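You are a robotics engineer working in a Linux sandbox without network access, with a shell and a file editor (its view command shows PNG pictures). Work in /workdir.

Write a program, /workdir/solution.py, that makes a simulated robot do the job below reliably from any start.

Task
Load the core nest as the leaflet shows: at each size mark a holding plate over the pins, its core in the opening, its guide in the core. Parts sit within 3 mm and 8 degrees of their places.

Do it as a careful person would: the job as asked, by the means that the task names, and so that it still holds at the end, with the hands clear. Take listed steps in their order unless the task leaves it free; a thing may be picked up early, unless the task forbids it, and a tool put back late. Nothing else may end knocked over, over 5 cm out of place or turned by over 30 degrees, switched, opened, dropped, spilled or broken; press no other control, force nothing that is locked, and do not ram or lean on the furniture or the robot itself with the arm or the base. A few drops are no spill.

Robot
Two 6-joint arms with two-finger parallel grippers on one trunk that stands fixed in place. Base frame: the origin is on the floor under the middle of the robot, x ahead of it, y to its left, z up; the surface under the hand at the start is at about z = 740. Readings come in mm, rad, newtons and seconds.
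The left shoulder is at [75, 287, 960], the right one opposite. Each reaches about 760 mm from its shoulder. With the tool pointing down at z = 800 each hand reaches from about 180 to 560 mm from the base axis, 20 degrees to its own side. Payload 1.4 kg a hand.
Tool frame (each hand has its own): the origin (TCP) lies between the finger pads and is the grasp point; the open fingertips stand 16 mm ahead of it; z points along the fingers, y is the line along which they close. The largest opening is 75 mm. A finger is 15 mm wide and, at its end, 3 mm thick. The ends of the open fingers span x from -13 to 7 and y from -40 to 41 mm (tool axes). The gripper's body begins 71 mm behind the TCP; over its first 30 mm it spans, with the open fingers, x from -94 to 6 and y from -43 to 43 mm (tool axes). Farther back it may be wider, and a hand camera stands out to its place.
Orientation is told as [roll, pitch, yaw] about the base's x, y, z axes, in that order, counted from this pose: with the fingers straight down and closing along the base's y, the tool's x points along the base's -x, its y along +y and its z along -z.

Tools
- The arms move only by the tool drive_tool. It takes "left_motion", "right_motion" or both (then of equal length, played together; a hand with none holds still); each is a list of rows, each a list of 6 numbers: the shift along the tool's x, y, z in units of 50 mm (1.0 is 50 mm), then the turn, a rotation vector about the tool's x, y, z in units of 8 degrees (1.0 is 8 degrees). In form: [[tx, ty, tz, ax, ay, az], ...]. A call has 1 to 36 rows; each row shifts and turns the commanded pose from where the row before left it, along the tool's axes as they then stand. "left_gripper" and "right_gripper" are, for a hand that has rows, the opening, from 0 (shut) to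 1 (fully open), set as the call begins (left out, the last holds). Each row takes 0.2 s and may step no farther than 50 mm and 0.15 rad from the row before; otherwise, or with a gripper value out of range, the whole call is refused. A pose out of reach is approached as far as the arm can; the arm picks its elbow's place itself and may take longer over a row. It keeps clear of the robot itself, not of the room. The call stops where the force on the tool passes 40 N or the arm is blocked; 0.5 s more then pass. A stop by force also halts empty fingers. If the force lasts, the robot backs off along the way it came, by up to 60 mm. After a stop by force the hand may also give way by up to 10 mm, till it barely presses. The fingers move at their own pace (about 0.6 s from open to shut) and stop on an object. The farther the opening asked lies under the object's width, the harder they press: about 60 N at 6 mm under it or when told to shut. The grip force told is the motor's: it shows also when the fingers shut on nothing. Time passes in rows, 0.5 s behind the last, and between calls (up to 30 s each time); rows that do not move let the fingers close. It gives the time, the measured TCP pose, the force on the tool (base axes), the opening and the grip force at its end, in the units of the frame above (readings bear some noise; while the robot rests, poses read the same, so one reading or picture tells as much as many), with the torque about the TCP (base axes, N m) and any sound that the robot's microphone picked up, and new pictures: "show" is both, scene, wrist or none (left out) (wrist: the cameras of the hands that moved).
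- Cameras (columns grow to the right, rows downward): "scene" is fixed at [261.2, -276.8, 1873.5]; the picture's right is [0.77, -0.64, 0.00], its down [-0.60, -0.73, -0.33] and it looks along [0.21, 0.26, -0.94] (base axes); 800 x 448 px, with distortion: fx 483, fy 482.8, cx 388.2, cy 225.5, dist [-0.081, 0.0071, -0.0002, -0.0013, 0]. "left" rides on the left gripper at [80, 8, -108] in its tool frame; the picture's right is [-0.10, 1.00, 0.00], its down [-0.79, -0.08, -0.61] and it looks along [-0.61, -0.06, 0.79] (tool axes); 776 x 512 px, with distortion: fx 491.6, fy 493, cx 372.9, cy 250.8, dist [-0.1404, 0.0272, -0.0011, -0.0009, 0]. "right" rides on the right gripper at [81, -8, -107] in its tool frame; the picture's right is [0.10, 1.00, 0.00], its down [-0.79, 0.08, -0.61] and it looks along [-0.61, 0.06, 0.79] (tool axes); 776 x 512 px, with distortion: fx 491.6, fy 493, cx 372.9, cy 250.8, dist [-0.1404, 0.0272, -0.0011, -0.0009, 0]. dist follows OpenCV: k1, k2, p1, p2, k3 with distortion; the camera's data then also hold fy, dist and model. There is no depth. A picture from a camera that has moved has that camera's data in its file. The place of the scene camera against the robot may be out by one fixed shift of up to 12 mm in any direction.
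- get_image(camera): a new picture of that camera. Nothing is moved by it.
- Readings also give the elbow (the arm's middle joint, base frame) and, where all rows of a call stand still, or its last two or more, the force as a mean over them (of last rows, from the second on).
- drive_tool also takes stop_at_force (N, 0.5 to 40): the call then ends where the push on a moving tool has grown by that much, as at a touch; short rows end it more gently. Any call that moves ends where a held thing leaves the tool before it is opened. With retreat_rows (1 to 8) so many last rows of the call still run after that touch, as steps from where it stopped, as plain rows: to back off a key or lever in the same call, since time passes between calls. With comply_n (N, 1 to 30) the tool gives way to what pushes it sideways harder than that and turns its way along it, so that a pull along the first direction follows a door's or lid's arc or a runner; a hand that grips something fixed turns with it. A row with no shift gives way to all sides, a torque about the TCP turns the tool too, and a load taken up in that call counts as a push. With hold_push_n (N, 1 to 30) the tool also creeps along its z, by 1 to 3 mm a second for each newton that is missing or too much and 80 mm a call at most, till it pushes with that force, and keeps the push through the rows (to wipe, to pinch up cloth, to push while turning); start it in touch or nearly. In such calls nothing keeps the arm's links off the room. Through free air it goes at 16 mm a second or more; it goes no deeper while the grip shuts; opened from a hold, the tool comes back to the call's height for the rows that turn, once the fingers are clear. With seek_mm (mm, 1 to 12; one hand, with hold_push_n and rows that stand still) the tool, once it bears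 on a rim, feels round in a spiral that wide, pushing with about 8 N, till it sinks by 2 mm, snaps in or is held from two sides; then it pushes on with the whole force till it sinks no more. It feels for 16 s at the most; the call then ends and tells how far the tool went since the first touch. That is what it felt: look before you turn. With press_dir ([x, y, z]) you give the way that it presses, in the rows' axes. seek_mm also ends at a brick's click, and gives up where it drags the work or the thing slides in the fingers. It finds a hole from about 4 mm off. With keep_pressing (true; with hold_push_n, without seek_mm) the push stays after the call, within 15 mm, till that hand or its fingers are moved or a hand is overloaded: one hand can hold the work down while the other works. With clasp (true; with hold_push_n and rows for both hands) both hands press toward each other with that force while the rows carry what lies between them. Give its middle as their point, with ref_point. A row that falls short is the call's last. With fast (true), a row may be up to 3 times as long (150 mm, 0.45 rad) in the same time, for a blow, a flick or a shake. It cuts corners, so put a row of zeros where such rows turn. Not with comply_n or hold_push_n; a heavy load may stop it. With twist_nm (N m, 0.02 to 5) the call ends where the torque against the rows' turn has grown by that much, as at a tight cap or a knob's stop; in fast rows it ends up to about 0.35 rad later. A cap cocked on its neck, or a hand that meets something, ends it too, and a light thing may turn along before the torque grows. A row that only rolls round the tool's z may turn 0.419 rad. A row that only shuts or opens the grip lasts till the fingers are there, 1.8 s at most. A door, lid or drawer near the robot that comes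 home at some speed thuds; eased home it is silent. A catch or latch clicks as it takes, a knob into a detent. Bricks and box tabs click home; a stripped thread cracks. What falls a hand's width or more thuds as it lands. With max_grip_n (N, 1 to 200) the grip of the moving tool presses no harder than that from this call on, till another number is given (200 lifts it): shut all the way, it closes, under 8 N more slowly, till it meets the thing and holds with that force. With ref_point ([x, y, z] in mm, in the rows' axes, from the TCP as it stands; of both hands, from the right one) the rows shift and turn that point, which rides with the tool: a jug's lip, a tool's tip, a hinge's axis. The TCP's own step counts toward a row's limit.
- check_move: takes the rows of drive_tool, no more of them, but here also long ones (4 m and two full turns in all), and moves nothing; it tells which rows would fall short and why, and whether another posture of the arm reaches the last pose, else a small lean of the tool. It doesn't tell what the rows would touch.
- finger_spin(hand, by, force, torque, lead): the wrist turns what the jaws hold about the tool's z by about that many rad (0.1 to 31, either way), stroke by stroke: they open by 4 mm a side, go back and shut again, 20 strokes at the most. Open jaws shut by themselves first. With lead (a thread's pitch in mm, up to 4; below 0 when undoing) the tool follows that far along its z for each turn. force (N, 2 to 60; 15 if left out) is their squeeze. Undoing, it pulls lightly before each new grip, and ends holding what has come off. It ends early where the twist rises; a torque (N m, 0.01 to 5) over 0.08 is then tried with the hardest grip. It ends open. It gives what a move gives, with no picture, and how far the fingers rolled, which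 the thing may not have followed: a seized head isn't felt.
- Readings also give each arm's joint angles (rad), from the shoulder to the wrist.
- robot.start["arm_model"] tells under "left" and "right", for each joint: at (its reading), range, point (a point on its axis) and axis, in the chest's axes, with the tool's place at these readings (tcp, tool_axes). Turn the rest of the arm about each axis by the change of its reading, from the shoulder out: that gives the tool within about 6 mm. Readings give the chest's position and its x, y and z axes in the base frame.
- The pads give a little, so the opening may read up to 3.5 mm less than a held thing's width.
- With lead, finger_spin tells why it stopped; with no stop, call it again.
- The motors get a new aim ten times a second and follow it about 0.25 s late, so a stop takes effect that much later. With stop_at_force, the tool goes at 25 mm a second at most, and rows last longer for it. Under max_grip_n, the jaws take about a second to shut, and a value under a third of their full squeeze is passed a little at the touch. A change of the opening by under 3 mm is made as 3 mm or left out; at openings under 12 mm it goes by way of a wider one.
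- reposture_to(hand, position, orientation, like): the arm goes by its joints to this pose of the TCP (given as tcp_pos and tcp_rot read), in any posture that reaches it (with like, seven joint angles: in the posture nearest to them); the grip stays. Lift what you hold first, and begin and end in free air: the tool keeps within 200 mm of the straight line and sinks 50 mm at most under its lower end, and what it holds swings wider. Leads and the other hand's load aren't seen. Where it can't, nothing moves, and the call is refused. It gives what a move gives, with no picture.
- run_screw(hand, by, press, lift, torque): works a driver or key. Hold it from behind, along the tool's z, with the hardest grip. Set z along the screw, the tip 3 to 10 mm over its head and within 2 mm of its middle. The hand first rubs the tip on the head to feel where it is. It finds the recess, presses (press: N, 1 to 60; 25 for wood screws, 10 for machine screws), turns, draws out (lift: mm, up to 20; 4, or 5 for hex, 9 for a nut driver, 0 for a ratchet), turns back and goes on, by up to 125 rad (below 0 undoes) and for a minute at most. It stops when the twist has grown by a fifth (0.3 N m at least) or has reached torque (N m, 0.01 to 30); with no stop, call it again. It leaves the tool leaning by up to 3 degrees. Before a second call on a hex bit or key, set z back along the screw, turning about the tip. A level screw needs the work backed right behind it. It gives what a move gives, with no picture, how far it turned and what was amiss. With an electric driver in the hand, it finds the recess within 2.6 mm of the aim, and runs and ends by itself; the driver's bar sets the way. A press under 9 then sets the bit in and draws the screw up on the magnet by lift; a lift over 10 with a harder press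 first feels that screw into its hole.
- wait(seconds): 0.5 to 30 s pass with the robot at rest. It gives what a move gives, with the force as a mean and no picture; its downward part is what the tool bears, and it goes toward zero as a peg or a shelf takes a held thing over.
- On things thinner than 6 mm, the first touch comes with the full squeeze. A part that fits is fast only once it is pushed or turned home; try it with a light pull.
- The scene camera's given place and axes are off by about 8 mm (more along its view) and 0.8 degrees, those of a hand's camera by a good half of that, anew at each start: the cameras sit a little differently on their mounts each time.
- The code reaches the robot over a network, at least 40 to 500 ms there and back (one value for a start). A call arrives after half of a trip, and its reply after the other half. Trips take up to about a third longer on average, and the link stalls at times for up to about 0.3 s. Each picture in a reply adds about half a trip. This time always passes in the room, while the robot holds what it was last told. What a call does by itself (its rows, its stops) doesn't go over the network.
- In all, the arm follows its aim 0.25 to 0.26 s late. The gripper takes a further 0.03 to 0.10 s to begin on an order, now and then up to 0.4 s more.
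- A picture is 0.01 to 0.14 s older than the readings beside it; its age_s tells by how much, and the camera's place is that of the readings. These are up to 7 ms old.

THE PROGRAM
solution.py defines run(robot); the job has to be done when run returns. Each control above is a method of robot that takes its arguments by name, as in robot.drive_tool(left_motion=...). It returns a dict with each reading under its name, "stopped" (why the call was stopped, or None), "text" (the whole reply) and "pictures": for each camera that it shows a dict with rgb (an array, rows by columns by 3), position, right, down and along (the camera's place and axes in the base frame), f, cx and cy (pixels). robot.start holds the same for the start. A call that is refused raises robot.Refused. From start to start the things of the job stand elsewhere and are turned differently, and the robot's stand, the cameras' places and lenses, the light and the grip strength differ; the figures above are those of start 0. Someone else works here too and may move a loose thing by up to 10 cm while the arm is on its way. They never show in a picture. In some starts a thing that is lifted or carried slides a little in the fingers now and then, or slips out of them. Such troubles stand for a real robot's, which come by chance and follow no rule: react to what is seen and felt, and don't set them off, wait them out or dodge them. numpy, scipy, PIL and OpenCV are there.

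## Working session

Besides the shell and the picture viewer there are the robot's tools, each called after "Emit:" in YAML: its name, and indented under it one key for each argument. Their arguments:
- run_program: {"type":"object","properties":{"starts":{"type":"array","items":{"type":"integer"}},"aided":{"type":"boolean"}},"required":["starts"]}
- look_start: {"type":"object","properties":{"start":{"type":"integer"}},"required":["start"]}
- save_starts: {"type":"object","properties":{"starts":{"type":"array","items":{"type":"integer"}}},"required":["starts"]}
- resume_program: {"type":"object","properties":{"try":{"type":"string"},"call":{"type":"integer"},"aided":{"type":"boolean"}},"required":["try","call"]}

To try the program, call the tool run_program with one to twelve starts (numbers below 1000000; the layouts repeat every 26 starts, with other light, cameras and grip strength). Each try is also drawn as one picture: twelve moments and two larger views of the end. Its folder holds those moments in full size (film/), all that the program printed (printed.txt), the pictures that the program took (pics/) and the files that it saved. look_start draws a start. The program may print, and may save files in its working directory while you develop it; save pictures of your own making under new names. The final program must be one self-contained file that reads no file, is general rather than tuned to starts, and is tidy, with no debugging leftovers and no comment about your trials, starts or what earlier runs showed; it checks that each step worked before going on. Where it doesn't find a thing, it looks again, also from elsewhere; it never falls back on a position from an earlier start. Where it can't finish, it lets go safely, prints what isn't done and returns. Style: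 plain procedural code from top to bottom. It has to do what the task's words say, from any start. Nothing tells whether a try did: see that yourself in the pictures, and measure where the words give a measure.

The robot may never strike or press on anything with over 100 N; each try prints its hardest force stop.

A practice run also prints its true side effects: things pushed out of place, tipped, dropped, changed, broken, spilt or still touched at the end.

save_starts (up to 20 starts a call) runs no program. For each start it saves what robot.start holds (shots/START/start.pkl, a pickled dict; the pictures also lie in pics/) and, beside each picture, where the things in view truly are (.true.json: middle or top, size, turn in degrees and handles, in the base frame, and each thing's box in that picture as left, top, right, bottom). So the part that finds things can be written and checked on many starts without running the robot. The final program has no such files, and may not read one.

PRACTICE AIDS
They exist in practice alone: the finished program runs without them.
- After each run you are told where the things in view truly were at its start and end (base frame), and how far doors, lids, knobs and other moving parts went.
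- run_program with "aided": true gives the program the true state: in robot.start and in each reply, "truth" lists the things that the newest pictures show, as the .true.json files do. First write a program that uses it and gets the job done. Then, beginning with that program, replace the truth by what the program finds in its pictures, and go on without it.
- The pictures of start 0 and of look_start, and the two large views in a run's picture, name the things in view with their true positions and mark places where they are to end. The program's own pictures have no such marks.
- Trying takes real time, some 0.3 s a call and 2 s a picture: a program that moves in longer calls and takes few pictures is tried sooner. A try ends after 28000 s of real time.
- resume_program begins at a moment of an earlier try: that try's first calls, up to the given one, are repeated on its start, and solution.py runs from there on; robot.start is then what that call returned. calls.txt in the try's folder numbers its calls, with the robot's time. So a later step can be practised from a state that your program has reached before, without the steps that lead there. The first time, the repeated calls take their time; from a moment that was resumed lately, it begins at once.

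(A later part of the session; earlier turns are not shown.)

```bash
cd /workdir; ls; cat build.sh; wc -l src/*.py; cat dev/x5.py
```

```text
__pycache__
build.sh
dev
old
pics
runs
shots
solution.py
src
start0
tmp
#!/bin/sh
cd /workdir; cat src/*.py dev/debug.py "$@" > solution.py; python3 -m py_compile solution.py
  296 src/a_geometry.py
  208 src/b_vision.py
  196 src/c_arm.py
  245 src/d_room.py
  116 src/e_plan.py
  179 src/f_skills.py
   84 src/g_job.py
 1324 total
@hook('work')
def _(orig, job):
    arm = job.arms[1]
    for a in job.arms: calibrate_camera(job, a)
    search_nest(job); calibrate_arm(job, arm); survey(job, PARTS[3:])
    name = ('core', 2)
    for n in (('core', 0), ('core', 1)): pass
    for k in range(2):
        keep = {n: job.things.pop(n) for n in (('core', 0), ('core', 1))} if 0 else {}
        p = plan_drag(job, name)
        if not p: break
        drag(job, name, p); survey(job, [name])
```

```bash
cd /workdir; cat src/a_geometry.py src/b_vision.py
```

```text
"""Loads the core nest: three holding plates, then their cores, then their guides.

The hand cameras do the measuring. Edge models of the nest and the parts are fitted to the
pictures; the nest serves to calibrate both arms, and a held part is steered onto its seat by
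seeing the two in one picture. Lengths are in mm, angles in rad, poses are 4 x 4 matrices.
"""
from types import SimpleNamespace

import cv2
import numpy as np
from scipy.optimize import least_squares
from scipy.spatial.transform import Rotation

DEG = np.pi / 180
HANDS = ("left", "right")
SIZES = ("small", "medium", "large")
KINDS = ("plate", "core", "guide")
NEST = ("nest", 1)  # a thing's name is (kind, size)

# The nest's origin is the middle of its top, with x from the small mark to the large one.
# A part's origin is the middle of its underside; a plate's x runs through its pin holes.
NEST_TOP = 782.0
NEST_HEIGHT = 42.0
STAND_HEIGHT = 28.0
PITCH = 126.0
PIN_X, PIN_HEIGHT = 42.0, 15.0
PLATE_RADIUS = 52.0
CORE_HALF = (21.0, 25.0, 29.0)
BORE = (10.85, 13.35, 15.85)
SLOT_END = (16.4, 19.9, 23.4)
FLANGE = (14.0, 16.5, 19.0)
PLAY = 0.38
STEM_RADIUS = 8.0
HEIGHT = {"plate": 10.0, "core": 26.0, "guide": 44.0}
FACE_Z = {"plate": 10.0, "core": 26.0, "guide": 24.0}  # the widest face that looks up
SEAT_Z = {"plate": 0.0, "core": 0.0, "guide": 6.0}
RIM_Z = {"plate": PIN_HEIGHT, "core": 10.0, "guide": 26.0}
WEIGHT = {"plate": (5.1, 4.5, 3.8), "core": (2.4, 3.3, 4.4), "guide": (0.2, 0.2, 0.3)}  # N
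TURNS = {"plate": 2, "core": 4, "guide": 24}  # ways round in which a part fits

# The gripper, in the tool frame.
DOWN = np.diag([-1.0, 1.0, -1.0])
TIP = np.array([0.5, 0.0, 16.0])
FULL_OPENING = 75.0
FINGER_Z = (-58.0, -35.0, -8.0, 16.0)
FINGER_BACK = (-90.0, -60.0, -28.0, -6.0)
FINGER_THICKNESS = (28.0, 18.5, 7.0, 2.8)


# ---------------------------------------------------------------- poses

def pose(rotation=np.eye(3), position=(0, 0, 0)):
    T = np.eye(4)
    T[:3, :3], T[:3, 3] = rotation, position
    return T


def rot(vector):
    return cv2.Rodrigues(np.asarray(vector, float))[0]


def rotvec(R):
    return Rotation.from_matrix(R).as_rotvec()


def inv(T):
    return pose(T[:3, :3].T, -T[:3, :3].T @ T[:3, 3])


def apply(T, points):
    return points @ T[:3, :3].T + T[:3, 3]


def shift(x=0.0, y=0.0, z=0.0):
    return pose(position=(x, y, z))


def flat(position, yaw=0.0):
    return pose(rot([0, 0, yaw]), position)


def twist(x):
    """The pose with the rotation vector x[:3] and the position x[3:]."""
    return pose(rot(x[:3]), x[3:6])


def untwist(T):
    return np.r_[rotvec(T[:3, :3]), T[:3, 3]]


def yaw_of(T):
    return np.arctan2(T[1, 0] - T[0, 1], T[0, 0] + T[1, 1])


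def tilt_of(T):
    return np.arccos(np.clip(T[2, 2], -1, 1))


def wrap(angle, period=2 * np.pi):
    return (angle + period / 2) % period - period / 2


def tool_axes(yaw, lean=0.0):
    """Fingers down, then leaning ahead, then turned about the vertical."""
    return rot([0, 0, yaw]) @ rot([0, -lean, 0]) @ DOWN


def grid(*axes):
    return np.stack(np.meshgrid(*axes, indexing="ij"), -1).reshape(-1, len(axes)).astype(float)


# ---------------------------------------------------------------- shapes
# An edge point is a row: place (3), tangent (3), direction of the darker side (3, zero if
# unknown), and a flag for the middle of a yellow line.

def edge_rows(places, tangents, darker=0.0, yellow=0.0):
    rows = np.zeros((len(places), 10))
    rows[:, :3], rows[:, 3:6], rows[:, 6:9], rows[:, 9] = places, tangents, darker, yellow
    return rows


def level_curve(places, normals, z, darker, yellow=0.0):
    """Edge points from complex places and outward normals; darker is 1 outside, -1 inside."""
    outward = np.c_[normals.real, normals.imag, np.zeros(len(places))]
    return edge_rows(np.c_[places.real, places.imag, np.full(len(places), z)],
                     np.cross([0, 0, 1], outward), darker * outward, yellow)


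def arc(radius, z, angles, darker=0, x=0.0):
    normals = np.exp(1j * np.asarray(angles))
    return level_curve(x + radius * normals, normals, z, darker)


def circle(radius, z, count, darker=0, x=0.0):
    return arc(radius, z, np.arange(count) * 2 * np.pi / count, darker, x)


def rounded_square(half, radius, z, darker=0, x=0.0, yellow=0.0):
    along = np.linspace(-0.9, 0.9, 10) * (half - radius)
    corner = np.exp(1j * (np.arange(4) + 0.5) * np.pi / 8)
    quarters = 1j ** np.arange(4)[:, None]
    places = np.r_[half + 1j * along, (half - radius) * (1 + 1j) + radius * corner] * quarters
    normals = np.r_[np.ones(10), corner] * quarters
    return level_curve(x + places.ravel(), normals.ravel(), z, darker, yellow)


def line(start, end, count, darker=0.0):
    start, end = np.array(start, float), np.array(end, float)
    places = start + (np.arange(count)[:, None] + 0.5) / count * (end - start)
    return edge_rows(places, (end - start) / np.linalg.norm(end - start), darker)


def nest_edges(eye):
    edges = []
    for side in (-1, 1):  # the top's edges count where the camera sees no side face below them
        if side * eye[1] < 50:
            edges.append(line((-186, side * 59.6, -0.3), (186, side * 59.6, -0.3), 40, (0, -side, 0)))
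        if side * eye[0] < 150:
            edges.append(line((side * 186.3, -58, -0.3), (side * 186.3, 58, -0.3), 8, (-side, 0, 0)))
    for size in range(3):
        x = (size - 1) * PITCH
        edges.append(rounded_square(CORE_HALF[size] - 0.6, 7.8, 0.4, x=x, yellow=1))
        for z, side in ((-4.6, 1), (-27.2, -1)):
            edges.append(line((x - 42, -60.8, z), (x + 42, -60.8, z), 7, (0, 0, side)))
            end = x + 42.4 * side
            edges.append(line((end, -60.8, -5), (end, -60.8, -27), 4, (side, 0, 0)))
    return edges


def plate_edges(size):
    half = CORE_HALF[size] + PLAY
    return [circle(PLATE_RADIUS, 10, 72, 1), rounded_square(half, 8.9, 10, -1),
            circle(4.3, 10, 10, -1, PIN_X), circle(4.3, 10, 10, -1, -PIN_X)]


def core_edges(size):
    teeth = np.arange(12) * 30 * DEG
    edges = [rounded_square(CORE_HALF[size], 8.5, 26, 1),
             arc(BORE[size], 26, np.r_[teeth - 0.1, teeth + 0.1], -1),
             arc(SLOT_END[size], 26, teeth + 15 * DEG, -1)]
    for side in (-1, 1):
        outward = np.exp(1j * (teeth + (15 + 7 * side) * DEG))
        edges.append(level_curve((SLOT_END[size] - 2) * outward, 1j * outward, 26, -side))
    return edges


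def guide_edges(size, eye):
    toward, away = np.arctan2(eye[1], eye[0]), np.hypot(*eye[:2])
    body = BORE[size] - PLAY
    angles = np.arange(48) * 7.5 * DEG
    chamfer_shows = away * np.cos(angles - toward) - eye[2] > body
    top = angles[::2] if np.linalg.norm(eye) < 250 else toward + np.linspace(2.4, 3.9, 6)
    edges = [arc(body - 2, 0, angles[chamfer_shows]), arc(body, 2, angles[~chamfer_shows]),
             circle(FLANGE[size], 23.5, 48), arc(6.5, 44, top)]
    for radius, low, high, count in ((body, 3, 19, 9), (STEM_RADIUS, 26, 42, 6)):
        graze = np.arccos(min(1.0, radius / (away + 1e-6)))
        for angle in (toward - graze, toward + graze):
            x, y = radius * np.cos(angle), radius * np.sin(angle)
            edges.append(line((x, y, low), (x, y, high), count))
    return edges


def edges_of(name, eye, with_foot=False):
    """The edge points of a thing for a camera at eye, all in the thing's own frame."""
    kind, size = name
    if kind == "nest":
        edges = nest_edges(eye)
    elif kind == "plate":
        edges = plate_edges(size) + with_foot * [circle(PLATE_RADIUS, 0, 48, -1)]
    elif kind == "core":
        edges = core_edges(size) + with_foot * [rounded_square(CORE_HALF[size], 8.5, 0, -1)]
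    else:
        edges = guide_edges(size, eye)
    return np.vstack(edges)


def grip_width(name):
    kind, size = name
    wall = PLATE_RADIUS - CORE_HALF[size] - PLAY
    return {"plate": wall, "core": 2 * CORE_HALF[size], "guide": 2 * STEM_RADIUS}[kind]


def finger_edges(opening):
    """The outline of the two fingers' ends as their own camera sees it."""
    edges = []
    for side in (-1, 1):
        y, inward = side * opening / 2, (0, -side, 0)
        edges += [line((6.8, y + side * 2.8, 15), (6.5, y + side * 6.6, -5), 12, inward),
                  line((6.2, y + side * 7.5, -10), (5.8, y + side * 16.1, -30), 10, inward),
                  line((6.5, y + side * 0.3, 16), (6.5, y + side * 1.5, 16), 4, (0, 0, -1)),
                  line((-7.0, y, 14), (-26.1, y, -10), 14, (0, side, 0)),
                  line((4.0, y, 16), (-4.7, y, 16), 4, (0, side, 0))]
    return np.vstack(edges)


def prism(outline_distance, z, low, high):
    vertical = np.maximum(low - z, z - high)
    inside = np.minimum(np.maximum(outline_distance, vertical), 0)
    return inside + np.hypot(np.maximum(outline_distance, 0), np.maximum(vertical, 0))


def box_distance(x, y, half_x, half_y, radius=0.0):
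    return prism(np.abs(x) - half_x + radius, y, radius - half_y, half_y - radius) - radius


def distance_to(name, points):
    """The distance of points from a thing (negative inside), in the thing's own frame."""
    kind, size = name
    x, y, z = np.moveaxis(points, -1, 0)
    radial, half = np.hypot(x, y), CORE_HALF[size]
    if kind == "plate":
        opening = box_distance(x, y, half + PLAY, half + PLAY, 8.9)
        return prism(np.maximum(radial - PLATE_RADIUS, -opening), z, 0, 10)
    if kind == "core":
        return prism(np.maximum(box_distance(x, y, half, half, 8.5), BORE[size] - radial), z, 0, 26)
    if kind == "guide":
        return np.min([prism(radial - BORE[size] + PLAY + np.clip(2 - z, 0, 2), z, 0, 20),
                       prism(radial - FLANGE[size], z, 20, 23.5),
                       prism(radial - STEM_RADIUS, z, 20, 43)], axis=0)
    pin = np.abs(np.abs(x) - PITCH * (np.abs(x) > PITCH / 2)) - PIN_X
    return np.min([prism(box_distance(x, y, 186.5, 60), z, -30, 0),
                   prism(box_distance(x, y, 214, 66), z, -NEST_HEIGHT, -30),
                   prism(np.hypot(pin, y) - 4, z, 0, PIN_HEIGHT)], axis=0)


def inside_gripper(points, opening, margin):
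    x, y, z = np.moveaxis(points, -1, 0)
    beyond = np.abs(y) - opening / 2
    finger = ((z < 16 + margin) & (z > -58) & (x < 6.5 + margin) & (beyond > -margin)
              & (x > np.interp(z, FINGER_Z, FINGER_BACK) - margin)
              & (beyond < np.interp(z, FINGER_Z, FINGER_THICKNESS) + margin))
    return finger | ((z < -53) & (x < 9) & (x > -94) & (np.abs(y) < 70))


def gripper_points(opening):
    """Points spread over the fingers, the body, the wrist and the camera."""
    z, across, out, side = grid(np.linspace(-58, 16, 16), np.linspace(0, 1, 5), (0, 1), (-1, 1)).T
    thickness = np.interp(z, FINGER_Z, FINGER_THICKNESS)
    fingers = np.c_[6.5 + across * (np.interp(z, FINGER_Z, FINGER_BACK) - 6.5),
                    side * (opening / 2 + out * thickness), z]
    half = max(45.0, opening / 2 + 28)
    body = grid(np.linspace(-94, 8, 6), np.linspace(-half, half, 7), (-60, -80, -100))
    wrist = grid((-85, -44, -3), (-40, 0, 40), (-130, -170, -210))
    camera = grid((30, 50, 68, 80, 94), (-20, 0, 20), (-120, -96))
    return np.vstack([fingers, body, wrist, camera])


def part_points(name):
    """Points spread over a part's outside."""
    kind, size = name
    if kind == "core":
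        rings = [rounded_square(CORE_HALF[size], 8.5, z)[::2] for z in (0, 26)]
    else:
        radius = PLATE_RADIUS if kind == "plate" else FLANGE[size]
        rings = [circle(radius, z, 24) for z in (0, HEIGHT[kind] / 2, HEIGHT[kind])]
    return np.vstack(rings)[:, :3]


# ---------------------------------------------------------------- pictures

EDGE_CONTRAST = 0.035  # the weakest edge that counts, as a share of the picture's brightness
RESTING = np.array([0.7 * DEG, 0.7 * DEG, 20 * DEG, 20, 20, 3])  # how far a fit may stray
LOOSE = np.array([6 * DEG, 6 * DEG, 20 * DEG, 30, 30, 20])


def make_view(picture, tool, mount, opening):
    """A picture made ready for fitting, with the poses of its tool and its camera."""
    rgb = picture["rgb"].astype(np.float32)
    rgb = cv2.GaussianBlur(rgb / np.percentile(rgb[::4, ::4], 80), (0, 0), 0.8)
    yellow = cv2.GaussianBlur(rgb[..., 0] + rgb[..., 1] - 2 * rgb[..., 2], (0, 0), 0.7)
    yellow = cv2.morphologyEx(yellow, cv2.MORPH_TOPHAT, np.ones((13, 13), np.uint8))
    return SimpleNamespace(picture=picture, rgb=rgb, yellow=yellow, fields={}, tool=tool,
                           camera=tool @ mount, opening=opening)


def project(view, points):
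    p = view.picture
    local = apply(inv(view.camera), points)
    depth = np.maximum(local[..., 2], 1e-3)
    x, y = np.clip(local[..., 0] / depth, -1.5, 1.5), np.clip(local[..., 1] / depth, -1.5, 1.5)
    k1, k2, p1, p2, k3 = p["dist"]
    r2 = x * x + y * y
    scale = 1 + r2 * (k1 + r2 * (k2 + r2 * k3))
    return np.stack([p["cx"] + p["f"] * (x * scale + 2 * p1 * x * y + p2 * (r2 + 2 * x * x)),
                     p["cy"] + p["fy"] * (y * scale + p1 * (r2 + 2 * y * y) + 2 * p2 * x * y)], -1)


def on_plane(view, pixels, z):
    """Where the rays through these pixels meet the level z."""
    p = view.picture
    matrix = np.array([[p["f"], 0, p["cx"]], [0, p["fy"], p["cy"]], [0, 0, 1]])
    rays = cv2.undistortPoints(pixels.reshape(-1, 1, 2), matrix, np.array(p["dist"]))[:, 0]
    rays = np.c_[rays, np.ones(len(rays))] @ view.camera[:3, :3].T
    eye = view.camera[:3, 3]
    return eye + rays * ((z - eye[2]) / np.minimum(rays[:, 2:], -1e-3))


def sample(image, pixels):
    pixels = pixels.astype(np.float32)
    pieces = np.array_split(pixels, len(pixels) // 30000 + 1)
    return np.concatenate([cv2.remap(image, piece, None, cv2.INTER_LINEAR) for piece in pieces])


def in_frame(view, pixels, border=6):
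    rows, columns = view.yellow.shape
    return ((pixels > border) & (pixels < (columns - border, rows - border))).all(-1)


def visible_edges(view, name, T, things, with_foot=False):
    """The edge points of a thing at T that neither it, the gripper nor other things hide."""
    eye = view.camera[:3, 3]
    edges = edges_of(name, apply(inv(T), eye), with_foot)
    edges = edges[in_frame(view, project(view, apply(T, edges[:, :3])))]
    places = apply(T, edges[:, :3])[:, None]
    rays = eye - places
    length = np.linalg.norm(rays, axis=2, keepdims=True)
    near_eye = eye - rays / length * np.minimum(np.arange(60, 220, 2.0)[:, None], length)
    hidden = inside_gripper(apply(inv(view.tool), near_eye), view.opening, 1.2).any(1)
    near_place = places + rays / length * np.geomspace(1.5, 130, 36)[:, None]
    hidden |= (distance_to(name, apply(inv(T), near_place)) < -0.2).any(1)
    for other, where in things.items():
        if other != name and (other == NEST or np.linalg.norm(where[:3, 3] - T[:3, 3]) < 330):
            slack = -2.5 if other == NEST and name[0] != "nest" else 0.3
            hidden |= (distance_to(other, apply(inv(where), near_place)) < slack).any(1)
    return edges[~hidden]


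def image_normals(view, places, tangents):
    pixels = project(view, places)
    along = project(view, places + 0.05 * tangents) - pixels
    normals = np.stack([along[..., 1], -along[..., 0]], -1)
    return pixels, normals / (np.linalg.norm(normals, axis=-1, keepdims=True) + 1e-12)


def measure_edges(view, T, edges, reach):
    """For each edge point: its pixel, its normal, how far off an edge is, whether there is one."""
    places = apply(T, edges[:, :3])
    pixels, normals = image_normals(view, places, edges[:, 3:6] @ T[:3, :3].T)
    darker = project(view, places + 0.05 * edges[:, 6:9] @ T[:3, :3].T) - pixels
    darker = np.sign((darker * normals).sum(1))[:, None]
    steps = np.arange(-reach - 4, reach + 4.1, 0.5)
    across = pixels[:, None] + steps[:, None] * normals[:, None]
    along = (normals[:, ::-1] * (-1, 1))[:, None]
    colour = sum(sample(view.rgb, across + k * along) for k in (-1.5, 0, 1.5)) / 3
    change = colour[:, 5:-9] - colour[:, 9:-5]
    strength = np.sqrt((change ** 2).mean(2))
    strength *= darker * change.mean(2) > -0.5 * strength
    yellow = cv2.GaussianBlur(sample(view.yellow, across), (15, 1), 3.5)[:, 7:-7] / 4
    strength = np.where(edges[:, 9:] > 0, yellow, strength)
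    before, here, after = strength[:, :-2], strength[:, 1:-1], strength[:, 2:]
    peak = (here >= before) & (here > after) & (here > EDGE_CONTRAST) & (before * after > 0)
    offsets = steps[8:-8] + 0.25 * (before - after) / np.minimum(before - 2 * here + after, -1e-9)
    merit = np.log(np.clip(here, 1e-3, 6 * EDGE_CONTRAST)) - np.abs(steps[8:-8]) / reach
    best = np.arange(len(edges)), np.where(peak, merit, -np.inf).argmax(1)
    return pixels, normals, np.where(peak[best], offsets[best], 0), peak[best]


def fit_edges(view, edges, T, prior, spread, reaches):
    """Moves T till its edges lie on the picture's. Gives it and the share of edges that do."""
    stiffness = np.diag(1 / spread ** 2)
    for reach in reaches:
        pixels, normals, offsets, found = measure_edges(view, T, edges, reach)
        slopes = np.stack([((project(view, apply(T @ twist(d), edges[:, :3])) - pixels)
                            * normals).sum(1) * 1e4 for d in np.eye(6) * 1e-4], 1)
        strayed, step = untwist(inv(prior) @ T), np.zeros(6)
        for scale in np.array([1.0, 0.6, 0.4, 0.3, 0.25, 0.25]) * reach:
            weights = found / (1 + ((offsets - slopes @ step) / scale) ** 2) ** 2
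            weighted = slopes.T * weights / (0.3 * reach) ** 2
            step = np.linalg.solve(weighted @ slopes + stiffness,
                                   weighted @ offsets - stiffness @ strayed)
        T = T @ twist(step)
    return T, np.mean(found & (np.abs(offsets - slopes @ step) < 0.7))


def fit_thing(view, name, T, things, spread=RESTING, with_foot=True, reach=8):
    """Fits a thing's edges from the pose T on. Gives its pose, its quality and its edge count."""
    prior = T
    if name[0] == "guide":  # it is round, so its yaw stays as it is
        spread = spread * (1, 1, 1e-3, 1, 1, 1)
    for reaches in ((reach, 0.6 * reach, 4), (3, 2, 2)):
        edges = visible_edges(view, name, T, things, with_foot)
        if len(edges) < 25:
            return SimpleNamespace(pose=T, quality=0.0, count=0)
        T, quality = fit_edges(view, edges, T, prior, spread, np.round(reaches))
    return SimpleNamespace(pose=T, quality=quality, count=len(edges))


def direction_field(view, yellow, blur):
    """For each pixel, the direction of the edges around it, as a vector of twice their angle."""
    if (yellow, blur) not in view.fields:
        image = view.yellow[..., None] / 4 if yellow else view.rgb
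        dy, dx = np.gradient(image, axis=(0, 1))
        xx, xy, yy = (cv2.GaussianBlur(product.mean(2), (0, 0), 1.0)
                      for product in (dx * dx, dx * dy, dy * dy))
        field = np.dstack([xx - yy, 2 * xy]) / (xx + yy + (0.6 * EDGE_CONTRAST) ** 2)[..., None]
        view.fields[yellow, blur] = cv2.GaussianBlur(field, (0, 0), blur)
    return view.fields[yellow, blur]


def agreement(view, edges, T, shifts, blur):
    """How well the picture's edges agree with a thing's, for each shift of the pose T."""
    places = apply(T, edges[:, :3]) + shifts[:, None]
    pixels, normals = image_normals(view, places, edges[:, 3:6] @ T[:3, :3].T)
    field = sample(direction_field(view, False, blur), pixels)
    if edges[:, 9].any():
        field = np.where(edges[:, 9:] > 0, sample(direction_field(view, True, blur), pixels), field / 3)
    nx, ny = normals[..., 0], normals[..., 1]
    return (field[..., 0] * (nx * nx - ny * ny) + field[..., 1] * 2 * nx * ny).mean(1)


def best_match(view, name, poses, shifts, things, blur=2.0):
    """Of these poses with these shifts, the one at which a thing agrees best with the picture."""
    best, best_pose = -np.inf, poses[0]
    for T in poses:
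        edges = visible_edges(view, name, T, things, True)
        if len(edges) >= 20:
            scores = agreement(view, edges[::len(edges) // 60 + 1], T, shifts, blur)
            if scores.max() > best:
                best, best_pose = scores.max(), shift(*shifts[scores.argmax()]) @ T
    return best_pose


def level_shifts(span, step):
    steps = np.arange(-span, span + 0.1, step)
    return grid(steps, steps, [0])


def likeness(view, name, places):
    """How much the picture at these places looks like the middle of a part's top face."""
    kind, size = name
    if kind == "plate":
        return agreement(view, circle(PLATE_RADIUS, 0, 20), pose(), places, 2.0)
    if kind == "guide":
        red, green, blue = sample(view.rgb, project(view, places)[:, None])[:, 0].T
        cream = (red > 0.98 * green) & (red < 1.4 * green) & (green > 1.05 * blue) & (red > 0.6)
        return cream * agreement(view, circle(FLANGE[size], 0, 20), pose(), places, 2.0)
    brightness = np.log(view.rgb.mean(2) + 0.05)
    bore, ring = (sample(brightness, project(view, places[:, None] + circle(radius, 0, 12)[:, :3]))
                  for radius in (0.65 * BORE[size], (SLOT_END[size] + CORE_HALF[size]) / 2))
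    return np.percentile(ring, 20, axis=1) - np.percentile(bore, 80, axis=1)


def likely_spots(view, name, z, count):
    """The likeliest places for a part that stands on the level z."""
    height = FACE_Z[name[0]]
    rows, columns = (np.arange(0, n, 3) for n in view.yellow.shape)
    places = on_plane(view, grid(rows, columns)[:, ::-1].copy(), z + height)
    near = np.linalg.norm(places - view.camera[:3, 3], axis=1) < 620
    scores = np.zeros(len(places), np.float32)
    if near.any():
        scores[near] = likeness(view, name, places[near])
    image = scores.reshape(len(rows), len(columns))
    peaks = np.flatnonzero((image == cv2.dilate(image, np.ones((9, 9)))) & (image > 0.1))
    return places[peaks[np.argsort(-scores[peaks])[:count]]] - (0, 0, height)


def fit_upright(view, name, place, things):
    """Fits a part that stands near this place, turned any way."""
    kind = name[0]
    yaws = [0.0] if kind == "guide" else np.arange(0, 2 * np.pi / TURNS[kind], 7.5 * DEG)
    others = {other: T for other, T in things.items()
              if other == NEST or np.linalg.norm(T[:2, 3] - place[:2]) > 15 or other[0] != kind}
    T = best_match(view, name, [flat(place, yaw) for yaw in yaws], level_shifts(4.5, 1.5), {})
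    return fit_thing(view, name, T, others, reach=6)
```

```bash
cd /workdir; cat src/c_arm.py src/d_room.py
```

```text
# ---------------------------------------------------------------- arms

JOINTS = [0, 1, 3, 4, 5, 6]
FRICTION = np.array([2.2, 13.5, 5, 5, 4.5, 4.3]) * 1e-3  # how far each joint trails its command
STIFFNESS = np.array([80, 80, 80, 10, 10, 10]) * 1e3  # N mm / rad
LEAST_ELBOW = 0.45
ROW_UNITS = np.array([8 * DEG] * 3 + [50.0] * 3)
STILL = [[0.0] * 6] * 3


class Mishap(Exception):
    """A move was stopped, or the held part has left the fingers."""


def nearest_rotation(columns):
    u, _, vt = np.linalg.svd(np.array(columns, float).T)
    return u @ vt


def about(axis, point, angle):
    R = rot(axis * angle)
    return pose(R, point - R @ point)


def angle_about(axis, start, end):
    sine = np.linalg.det([axis, start, end])
    return np.arctan2(sine, start @ end - (start @ axis) * (end @ axis))


def read_pose(reply, hand):
    turn = Rotation.from_euler("xyz", reply[hand + "_tcp_rot"]).as_matrix()
    return pose(turn @ DOWN, reply[hand + "_tcp_pos"])


def make_arm(robot, hand):
    start, model = robot.start, robot.start["arm_model"][hand]
    at, limits, points, axes = (np.array(model[key], float)[JOINTS]
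                                for key in ("at", "range", "point", "axis"))
    axes /= np.linalg.norm(axes, axis=1, keepdims=True)
    points += start["chest position"]
    points[4] = points[5] + axes[5] * ((points[4] - points[5]) @ axes[5])  # the wrist's centre
    tool = pose(nearest_rotation(model["tool_axes"]), np.add(model["tcp"], start["chest position"]))
    picture = start["pictures"][hand]
    camera = pose(nearest_rotation([picture[key] for key in ("right", "down", "along")]),
                  picture["position"])
    arm = SimpleNamespace(robot=robot, hand=hand, at=at, limits=limits, points=points, axes=axes,
                          tool=tool, mount=inv(read_pose(start, hand)) @ camera,
                          errors=np.zeros(14), sightings=[], held=None, in_hand=None, pressing=0.0)
    take_readings(arm, start)
    arm.command = arm.joints
    return arm


def forward(arm, joints):
    """The tool's pose, as the robot would read it, at these joint angles."""
    T = np.eye(4)
    for axis, point, angle in zip(arm.axes, arm.points, joints - arm.at):
        T = T @ about(axis, point, angle)
    return T @ arm.tool


def inverse(arm, T, least_elbow=0.0):
    """The joint angles for a pose; for one too far out, those of the nearest with its axes."""
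    up, pitch, _, _, side, roll = arm.axes
    foot, shoulder, elbow, wrist, centre, _ = arm.points
    move = T @ inv(arm.tool)
    swing = angle_about(up, centre - foot, apply(move, centre) - foot)
    move = about(up, foot, -swing) @ move
    along = move[:3, :3] @ roll
    square = angle_about(side, roll, pitch)
    sway = square - np.sign(square) * np.arccos(np.clip(pitch @ along, -1, 1))
    slope = angle_about(pitch, rot(side * sway) @ roll, along)
    spin = roll @ rotvec(rot(-side * sway) @ rot(-pitch * slope) @ move[:3, :3])
    target = apply(move, centre) - rot(pitch * slope) @ (centre - wrist) - shoulder
    upper, fore = elbow - shoulder, wrist - elbow
    cosine = (target @ target - upper @ upper - fore @ fore) / 2
    cosine /= np.linalg.norm(upper) * np.linalg.norm(fore)
    bend = np.arccos(np.clip(cosine, -1, 1)) - angle_about(pitch, upper, fore)
    bend = max(bend, least_elbow - arm.at[2])
    lift = angle_about(pitch, upper + rot(pitch * bend) @ fore, target)
    return wrap(arm.at + (swing, lift, bend, slope - lift - bend, sway, spin))


def corrections(errors):
    """An arm's errors as the pose of its base, its joints' offsets and the pose of its tool."""
    return flat(errors[:3], errors[3]), np.r_[0, errors[4:8], 0], twist(errors[8:])


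def tool_pose(arm, joints=None, errors=None):
    """Where the tool truly is."""
    base, offsets, end = corrections(arm.errors if errors is None else errors)
    return base @ forward(arm, (arm.joints if joints is None else joints) + offsets) @ end


def joints_for(arm, T):
    """The joint angles that bring the tool truly to T."""
    base, offsets, end = corrections(arm.errors)
    return inverse(arm, inv(base) @ T @ inv(end), LEAST_ELBOW + offsets[2]) - offsets


def strain(arm, T):
    """How near to its joints' limits a pose brings an arm; infinite if it is out of reach."""
    joints = joints_for(arm, T)
    room = np.minimum(joints - arm.limits[:, 0], arm.limits[:, 1] - joints)
    room[2] = min(room[2], joints[2] - LEAST_ELBOW - 0.3)
    return np.inf if room.min() < 0.06 else np.sum(1 / (room + 0.3))


def take_readings(arm, reply):
    arm.reply = reply
    arm.joints = inverse(arm, read_pose(reply, arm.hand))
    arm.opening = reply[arm.hand + "_width"]


def sag(arm, joints):
    """How far each joint gives under the held part's weight, or as the fingertips press down."""
    point, load = TIP, -arm.pressing
    if arm.held:
        kind, size = arm.held
        point, load = arm.in_hand[:3, 3], WEIGHT[kind][size]
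    heights = np.array([apply(forward(arm, joints + step), point)[2]
                        for step in np.eye(7, 6) * 1e-3])
    return load * (heights[:6] - heights[6]) / 1e-3 / STIFFNESS


def rows_through(arm, commands, pace):
    """The rows of drive_tool that lead through these joint angles and ease into the last."""
    most = pace * np.array([0.07, 0.07, 0.07, 26.0, 26.0, 26.0])
    steps = [commands[0]]
    for start, end in zip(commands, commands[1:]):
        poses = [forward(arm, joints) for joints in np.linspace(start, end, 5)]
        longest = max(np.abs(untwist(inv(a) @ b) / most).max() for a, b in zip(poses, poses[1:]))
        steps += list(np.linspace(start, end, int(4 * longest) + 2)[1:])
    steps[-1:] = [steps[-1] + share * (steps[-2] - steps[-1]) for share in (0.45, 0.15, 0)]
    rows, here = [], forward(arm, steps[0])
    for joints in steps[1:]:
        step = np.round(untwist(inv(here) @ forward(arm, joints)) / ROW_UNITS, 3)
        rows.append(np.roll(step, 3).tolist())
        here = here @ twist(step * ROW_UNITS)
    return rows


def is_holding(arm, name):
    return -4 < arm.opening - grip_width(name) < 2


def play(arm, rows, opening=None, **options):
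    """Sends rows to an arm, and checks that they ran and that it still has what it held."""
    seeking = "seek_mm" in options
    if opening is not None:
        options[arm.hand + "_gripper"] = float(np.clip(opening / FULL_OPENING, 0, 1))
    for first in range(0, len(rows), 36):
        options[arm.hand + "_motion"] = rows[first:first + 36]
        take_readings(arm, arm.robot.drive_tool(**options))
        if arm.reply["stopped"] or seeking:
            arm.command = arm.joints
        if (arm.reply["stopped"] and not seeking) or (arm.held and not is_holding(arm, arm.held)):
            raise Mishap


def drive(arm, path, opening=None, pace=1.0):
    """Moves an arm through these joint angles, leading each joint by its friction and its load."""
    commands, here = [arm.command], arm.joints
    lead = np.clip(arm.command - sag(arm, here) - here, -FRICTION - 0.015, FRICTION + 0.015)
    for joints in np.clip(path, arm.limits[:, 0] + 0.05, arm.limits[:, 1] - 0.05):
        heading = np.sign(joints - here) * (np.abs(joints - here) > 1e-3)
        known = heading * lead if len(path) == 1 else 0  # a short step keeps the lag that it finds
        lead = np.where(heading, heading * np.maximum(known, FRICTION), lead)
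        if np.abs(here + lead + sag(arm, here) - commands[-1]).max() > 1e-3:
            commands.append(here + lead + sag(arm, here))
        commands.append(joints + lead + sag(arm, joints))
        here = joints
    arm.command = commands[-1]
    play(arm, rows_through(arm, commands, pace), opening)


def relax(arm):
    """Takes all the push out of an arm."""
    rows, arm.command = rows_through(arm, [arm.command, arm.joints], 0.5), arm.joints
    play(arm, rows)


def set_fingers(arm, opening):
    play(arm, STILL, opening)


def command_afresh(arm):
    """Tells the arm outright where to be, so that the rows that follow start from a known pose."""
    arm.command = arm.joints
    T = forward(arm, arm.command)
    turn = Rotation.from_matrix(T[:3, :3] @ DOWN).as_euler("xyz")
    take_readings(arm, arm.robot.reposture_to(hand=arm.hand, position=T[:3, 3].tolist(),
                                              orientation=turn.tolist(),
                                              like=arm.reply[arm.hand + "_joint angles"]))


# ---------------------------------------------------------------- getting about

TABLE = NEST_TOP - NEST_HEIGHT
TRAVEL_LEVEL = TABLE + 56  # above the guides and the plates on their stand


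def lifted(T, height):
    return shift(z=height) @ T


def carried_points(arm, opening):
    """Points over the gripper and what it holds, in the tool frame."""
    points = [gripper_points(opening)]
    if arm.held:
        points.append(apply(arm.in_hand, part_points(arm.held)))
    return np.vstack(points)


def clearance(job, points, spared=()):
    """How far these points stay from the robot's trunk, the leaflet and the known things."""
    x, y, z = points.T
    gaps = [np.maximum(x - 165, z - 930).min()]
    if NEST in job.things:
        ahead, aside, up = (points - job.things[NEST][:3, 3]).T
        gaps.append(np.maximum(105 + 0.4 * up - ahead, np.abs(aside - 75) - 270).min())
    gaps += [distance_to(name, apply(inv(T), points)).min()
             for name, T in job.things.items() if name not in spared]
    return min(gaps)


def straight(arm, start, end):
    """The joint angles along a straight line between two poses."""
    step = untwist(inv(start) @ end)
    count = int(np.linalg.norm(step[3:]) / 14) + 1
    return [joints_for(arm, start @ twist(step * share))
            for share in np.linspace(0, 1, count + 1)[1:]]


def move_to(arm, goal, within=np.inf, pace=0.4):
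    """Moves the tool straight to a pose, and again till it is within this distance of it."""
    for _ in range(5):
        drive(arm, straight(arm, tool_pose(arm), goal), pace=pace)
        if np.linalg.norm(tool_pose(arm)[:3, 3] - goal[:3, 3]) < within:
            return True
    return False


def travel(job, arm, goal, opening=None):
    """Brings the tool to a pose in free air, over whatever lies between."""
    start = tool_pose(arm)
    points = carried_points(arm, arm.opening if opening is None else max(opening, arm.opening))
    for level in TRAVEL_LEVEL + np.arange(0, 160, 15):
        first, last = (lifted(T, max(0, level - apply(T, points)[:, 2].min()))
                       for T in (start, goal))
        across = np.linspace(joints_for(arm, first), joints_for(arm, last), 15)
        swept = np.vstack([apply(tool_pose(arm, joints), points) for joints in across[1:-1]])
        if swept[:, 2].min() > TRAVEL_LEVEL - 3 and clearance(job, swept, [arm.held]) > 18:
            break
    path = straight(arm, start, first) + [across[-1]] + straight(arm, last, goal)
    drive(arm, path, opening)


def park(job, arm):
    aside = 300 if arm.hand == "left" else -300
    base = corrections(arm.errors)[0]
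    travel(job, arm, base @ pose(DOWN, (290, aside, 960)))


def take_turn(job, arm):
    """Moves the other arm out of the way."""
    if job.working not in (None, arm):
        park(job, job.working)
    job.working = arm


def look(arm):
    """What the hand's camera sees now."""
    picture = arm.robot.get_image(camera=arm.hand)["pictures"][arm.hand]
    return make_view(picture, tool_pose(arm), arm.mount, arm.opening)


def lookout(job, arm, place, distance, yaw, lean):
    """The pose from which the camera sees a place past the fingers, if the arm can get there."""
    axes = tool_axes(yaw, lean)
    T = pose(axes, place - axes @ (arm.mount[:3, 3] + distance * np.array([-0.44, 0, 0.9])))
    points = apply(T, gripper_points(0))
    clear = points[:, 2].min() > TRAVEL_LEVEL + 20 and clearance(job, points) > 25
    return T if clear and np.isfinite(strain(arm, T)) else None


def look_at(job, arm, place, distance, turn=0.0):
    """Takes a picture of a place from as steeply above as the arm can; None if it cannot."""
    toward = place - arm.points[0]
    for lean in np.array([0, 8, -8, 16, -16, 24, 32, 40]) * DEG:
        T = lookout(job, arm, place, distance, np.arctan2(toward[1], toward[0]) + turn, lean)
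        if T is not None:
            take_turn(job, arm)
            travel(job, arm, T, 0)
            return look(arm)
    return None


# ---------------------------------------------------------------- calibration

ERROR_SPREAD = np.r_[40, 40, 6, 8 * DEG, [2.5 * DEG] * 4, [3 * DEG] * 3, [6] * 3]
SIGHTING_SPREAD = np.r_[[0.25 * DEG] * 3, [0.8] * 3]


def find_fingers(arm, picture):
    """Where the camera truly sits, judged by the open fingers, and how well they fit."""
    view, edges = make_view(picture, pose(), arm.mount, FULL_OPENING), finger_edges(FULL_OPENING)
    pixels, normals = image_normals(view, edges[:, :3], edges[:, 3:6])
    darker = project(view, edges[:, :3] + 0.05 * edges[:, 6:9]) - pixels
    inward = 3 * normals * np.sign((darker * normals).sum(1, keepdims=True))
    shifts = grid(*[np.arange(-16, 16.1, 1.25)] * 3)
    pixels = project(view, edges[:, :3] + shifts[:, None])
    brightness = np.log(view.rgb.max(2) + 0.04)
    contrast = sample(brightness, pixels - inward) - sample(brightness, pixels + inward)
    T = shift(*shifts[np.clip(contrast, -0.3, 0.3).mean(1).argmax()])
    T, quality = fit_edges(view, edges, T, T, np.array([1e-4] * 3 + [3] * 3), (4, 3, 2))
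    return inv(T) @ arm.mount, quality


def calibrate_camera(job, arm):
    """Parks the arm and fixes its camera's place by the better of two pictures."""
    pictures = [arm.robot.start["pictures"][arm.hand]]
    command_afresh(arm)
    park(job, arm)
    pictures.append(look(arm).picture)
    arm.mount = max((find_fingers(arm, picture) for picture in pictures), key=lambda f: f[1])[0]


def find_nest(job, view, near, span):
    """Fits the nest within this span of a pose; None if it is not there."""
    turns = [near @ flat((0, 0, 0), yaw) for yaw in np.arange(-15, 16, 3) * DEG]
    T = best_match(view, NEST, turns, level_shifts(span, 5), {}, blur=4.0)
    fit = fit_thing(view, NEST, T, {}, LOOSE, reach=18)
    fit = fit_thing(view, NEST, fit.pose, {}, LOOSE, reach=5)
    return fit.pose if fit.quality > 0.55 and fit.count > 70 else None


def add_sighting(job, arm, view, seen):
    """Refits the arm's errors to all its sightings of the nest, this one included."""
    def misfit(errors):
        gaps = [untwist(inv(job.things[NEST]) @ tool_pose(arm, joints, errors) @ nest)
                for joints, nest in arm.sightings]
        return np.r_[(gaps / SIGHTING_SPREAD).ravel(), errors / ERROR_SPREAD]

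    arm.sightings.append((arm.joints, inv(view.tool) @ seen))
    arm.errors = least_squares(misfit, arm.errors, x_scale=ERROR_SPREAD, loss="soft_l1").x


def search_nest(job):
    """Looks over the middle of the table till the nest is found."""
    for x, y in ((510, 0), (510, 150), (510, -150), (420, 60), (600, -60), (510, 300), (510, -300)):
        for arm in sorted(job.arms, key=lambda arm: abs(arm.points[0, 1] - y)):
            place = np.array([x, y, NEST_TOP])
            view = look_at(job, arm, place, 330, np.arctan2(arm.points[0, 1] - y, 700))
            seen = view and find_nest(job, view, flat(place, -90 * DEG), 130)
            if seen is not None:
                job.things[NEST] = flat((*seen[:2, 3], NEST_TOP), yaw_of(seen))
                return True
    return False


def calibrate_arm(job, arm):
    """Views the nest from postures that differ widely, and so learns the arm's errors."""
    nest = job.things[NEST]
    toward = nest[:3, 3] - arm.points[0]
    facing = np.arctan2(toward[1], toward[0]) / 2
    poses = [lookout(job, arm, apply(nest, np.array([x, 0, 0])), distance, facing + turn, lean)
             for x, distance, turn, lean in grid((-50, 50), (320, 250, 190),
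                                                 (0, -35 * DEG, 35 * DEG), (0, 0.2, 0.4, 0.55))]
    poses = [T for T in poses if T is not None]
    postures = np.array([joints_for(arm, T) for T in poses]) * (1, 1, 1, 1, 1, 0.5)
    novelty = np.full(len(poses), np.inf)
    take_turn(job, arm)
    for _ in range(min(12, len(poses))):
        chosen = novelty.argmax()
        novelty = np.minimum(novelty, np.linalg.norm(postures - postures[chosen], axis=1))
        travel(job, arm, poses[chosen], 0)
        view = look(arm)
        seen = find_nest(job, view, nest, 25 if arm.sightings else 75)
        if seen is not None:
            add_sighting(job, arm, view, seen)
        if len(arm.sightings) == 6:
            break
    return len(arm.sightings) >= 3


# ---------------------------------------------------------------- finding the parts

QUALITY = {"nest": 0.5, "plate": 0.66, "core": 0.6, "guide": 0.52}  # the least that counts as seen
LEVELS = {"plate": (TABLE + STAND_HEIGHT, TABLE), "core": (TABLE,), "guide": (TABLE,)}

# Places to look at, from the nest: first where the parts are laid out, then all around.
LEFT_PLACES = ((0, 380), (0, 260), (0, 480), (100, 380), (-130, 330), (-130, 120))
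RIGHT_PLACES = ((-130, -300), (40, -320), (-110, -470), (60, -470), (-170, -90), (190, -360),
                (-220, -400), (-60, -220), (0, -580))


def is_seen(name, fit):
    return fit.quality >= QUALITY[name[0]] and fit.count >= (25 if name == NEST else 45)


def spot_parts(job, view, names):
    """Looks for these parts all over a picture. Notes and gives those that it finds."""
    found = []
    for name in names:
        kind = name[0]
        others = {other: T for other, T in job.things.items() if other not in names or other in found}
        places = [place for z in LEVELS[kind] for place in likely_spots(view, name, z, 4)]
        for place in places:
            if any(np.linalg.norm(T[:2, 3] - place[:2]) < 20 for T in others.values()):
                continue
            fit = fit_upright(view, name, place, others)
            if is_seen(name, fit) and all(
                    fit_upright(view, (kind, size), place, others).quality < fit.quality - 0.08
                    for size in range(3) if size != name[1]):
                job.things[name] = fit.pose
                found.append(name)
                break
    return found


def lose(job, name):
    job.last_places[name] = job.things.pop(name)[:3, 3]


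def survey(job, names):
    """Looks from place to place till these parts are all found. Gives those that are not."""
    missing = list(names)
    around = LEFT_PLACES + RIGHT_PLACES if names[0][0] == "plate" else RIGHT_PLACES + LEFT_PLACES
    places = [job.last_places[name][:2] for name in names if name in job.last_places]
    for x, y in places + list(job.things[NEST][:2, 3] + around):
        place = np.array([x, y, TABLE])
        view = look_at(job, job.arms[int(place[1] < 0)], place, 330)
        if view:
            found = spot_parts(job, view, missing)
            missing = [name for name in missing if name not in found]
        if not missing:
            break
    return missing
```

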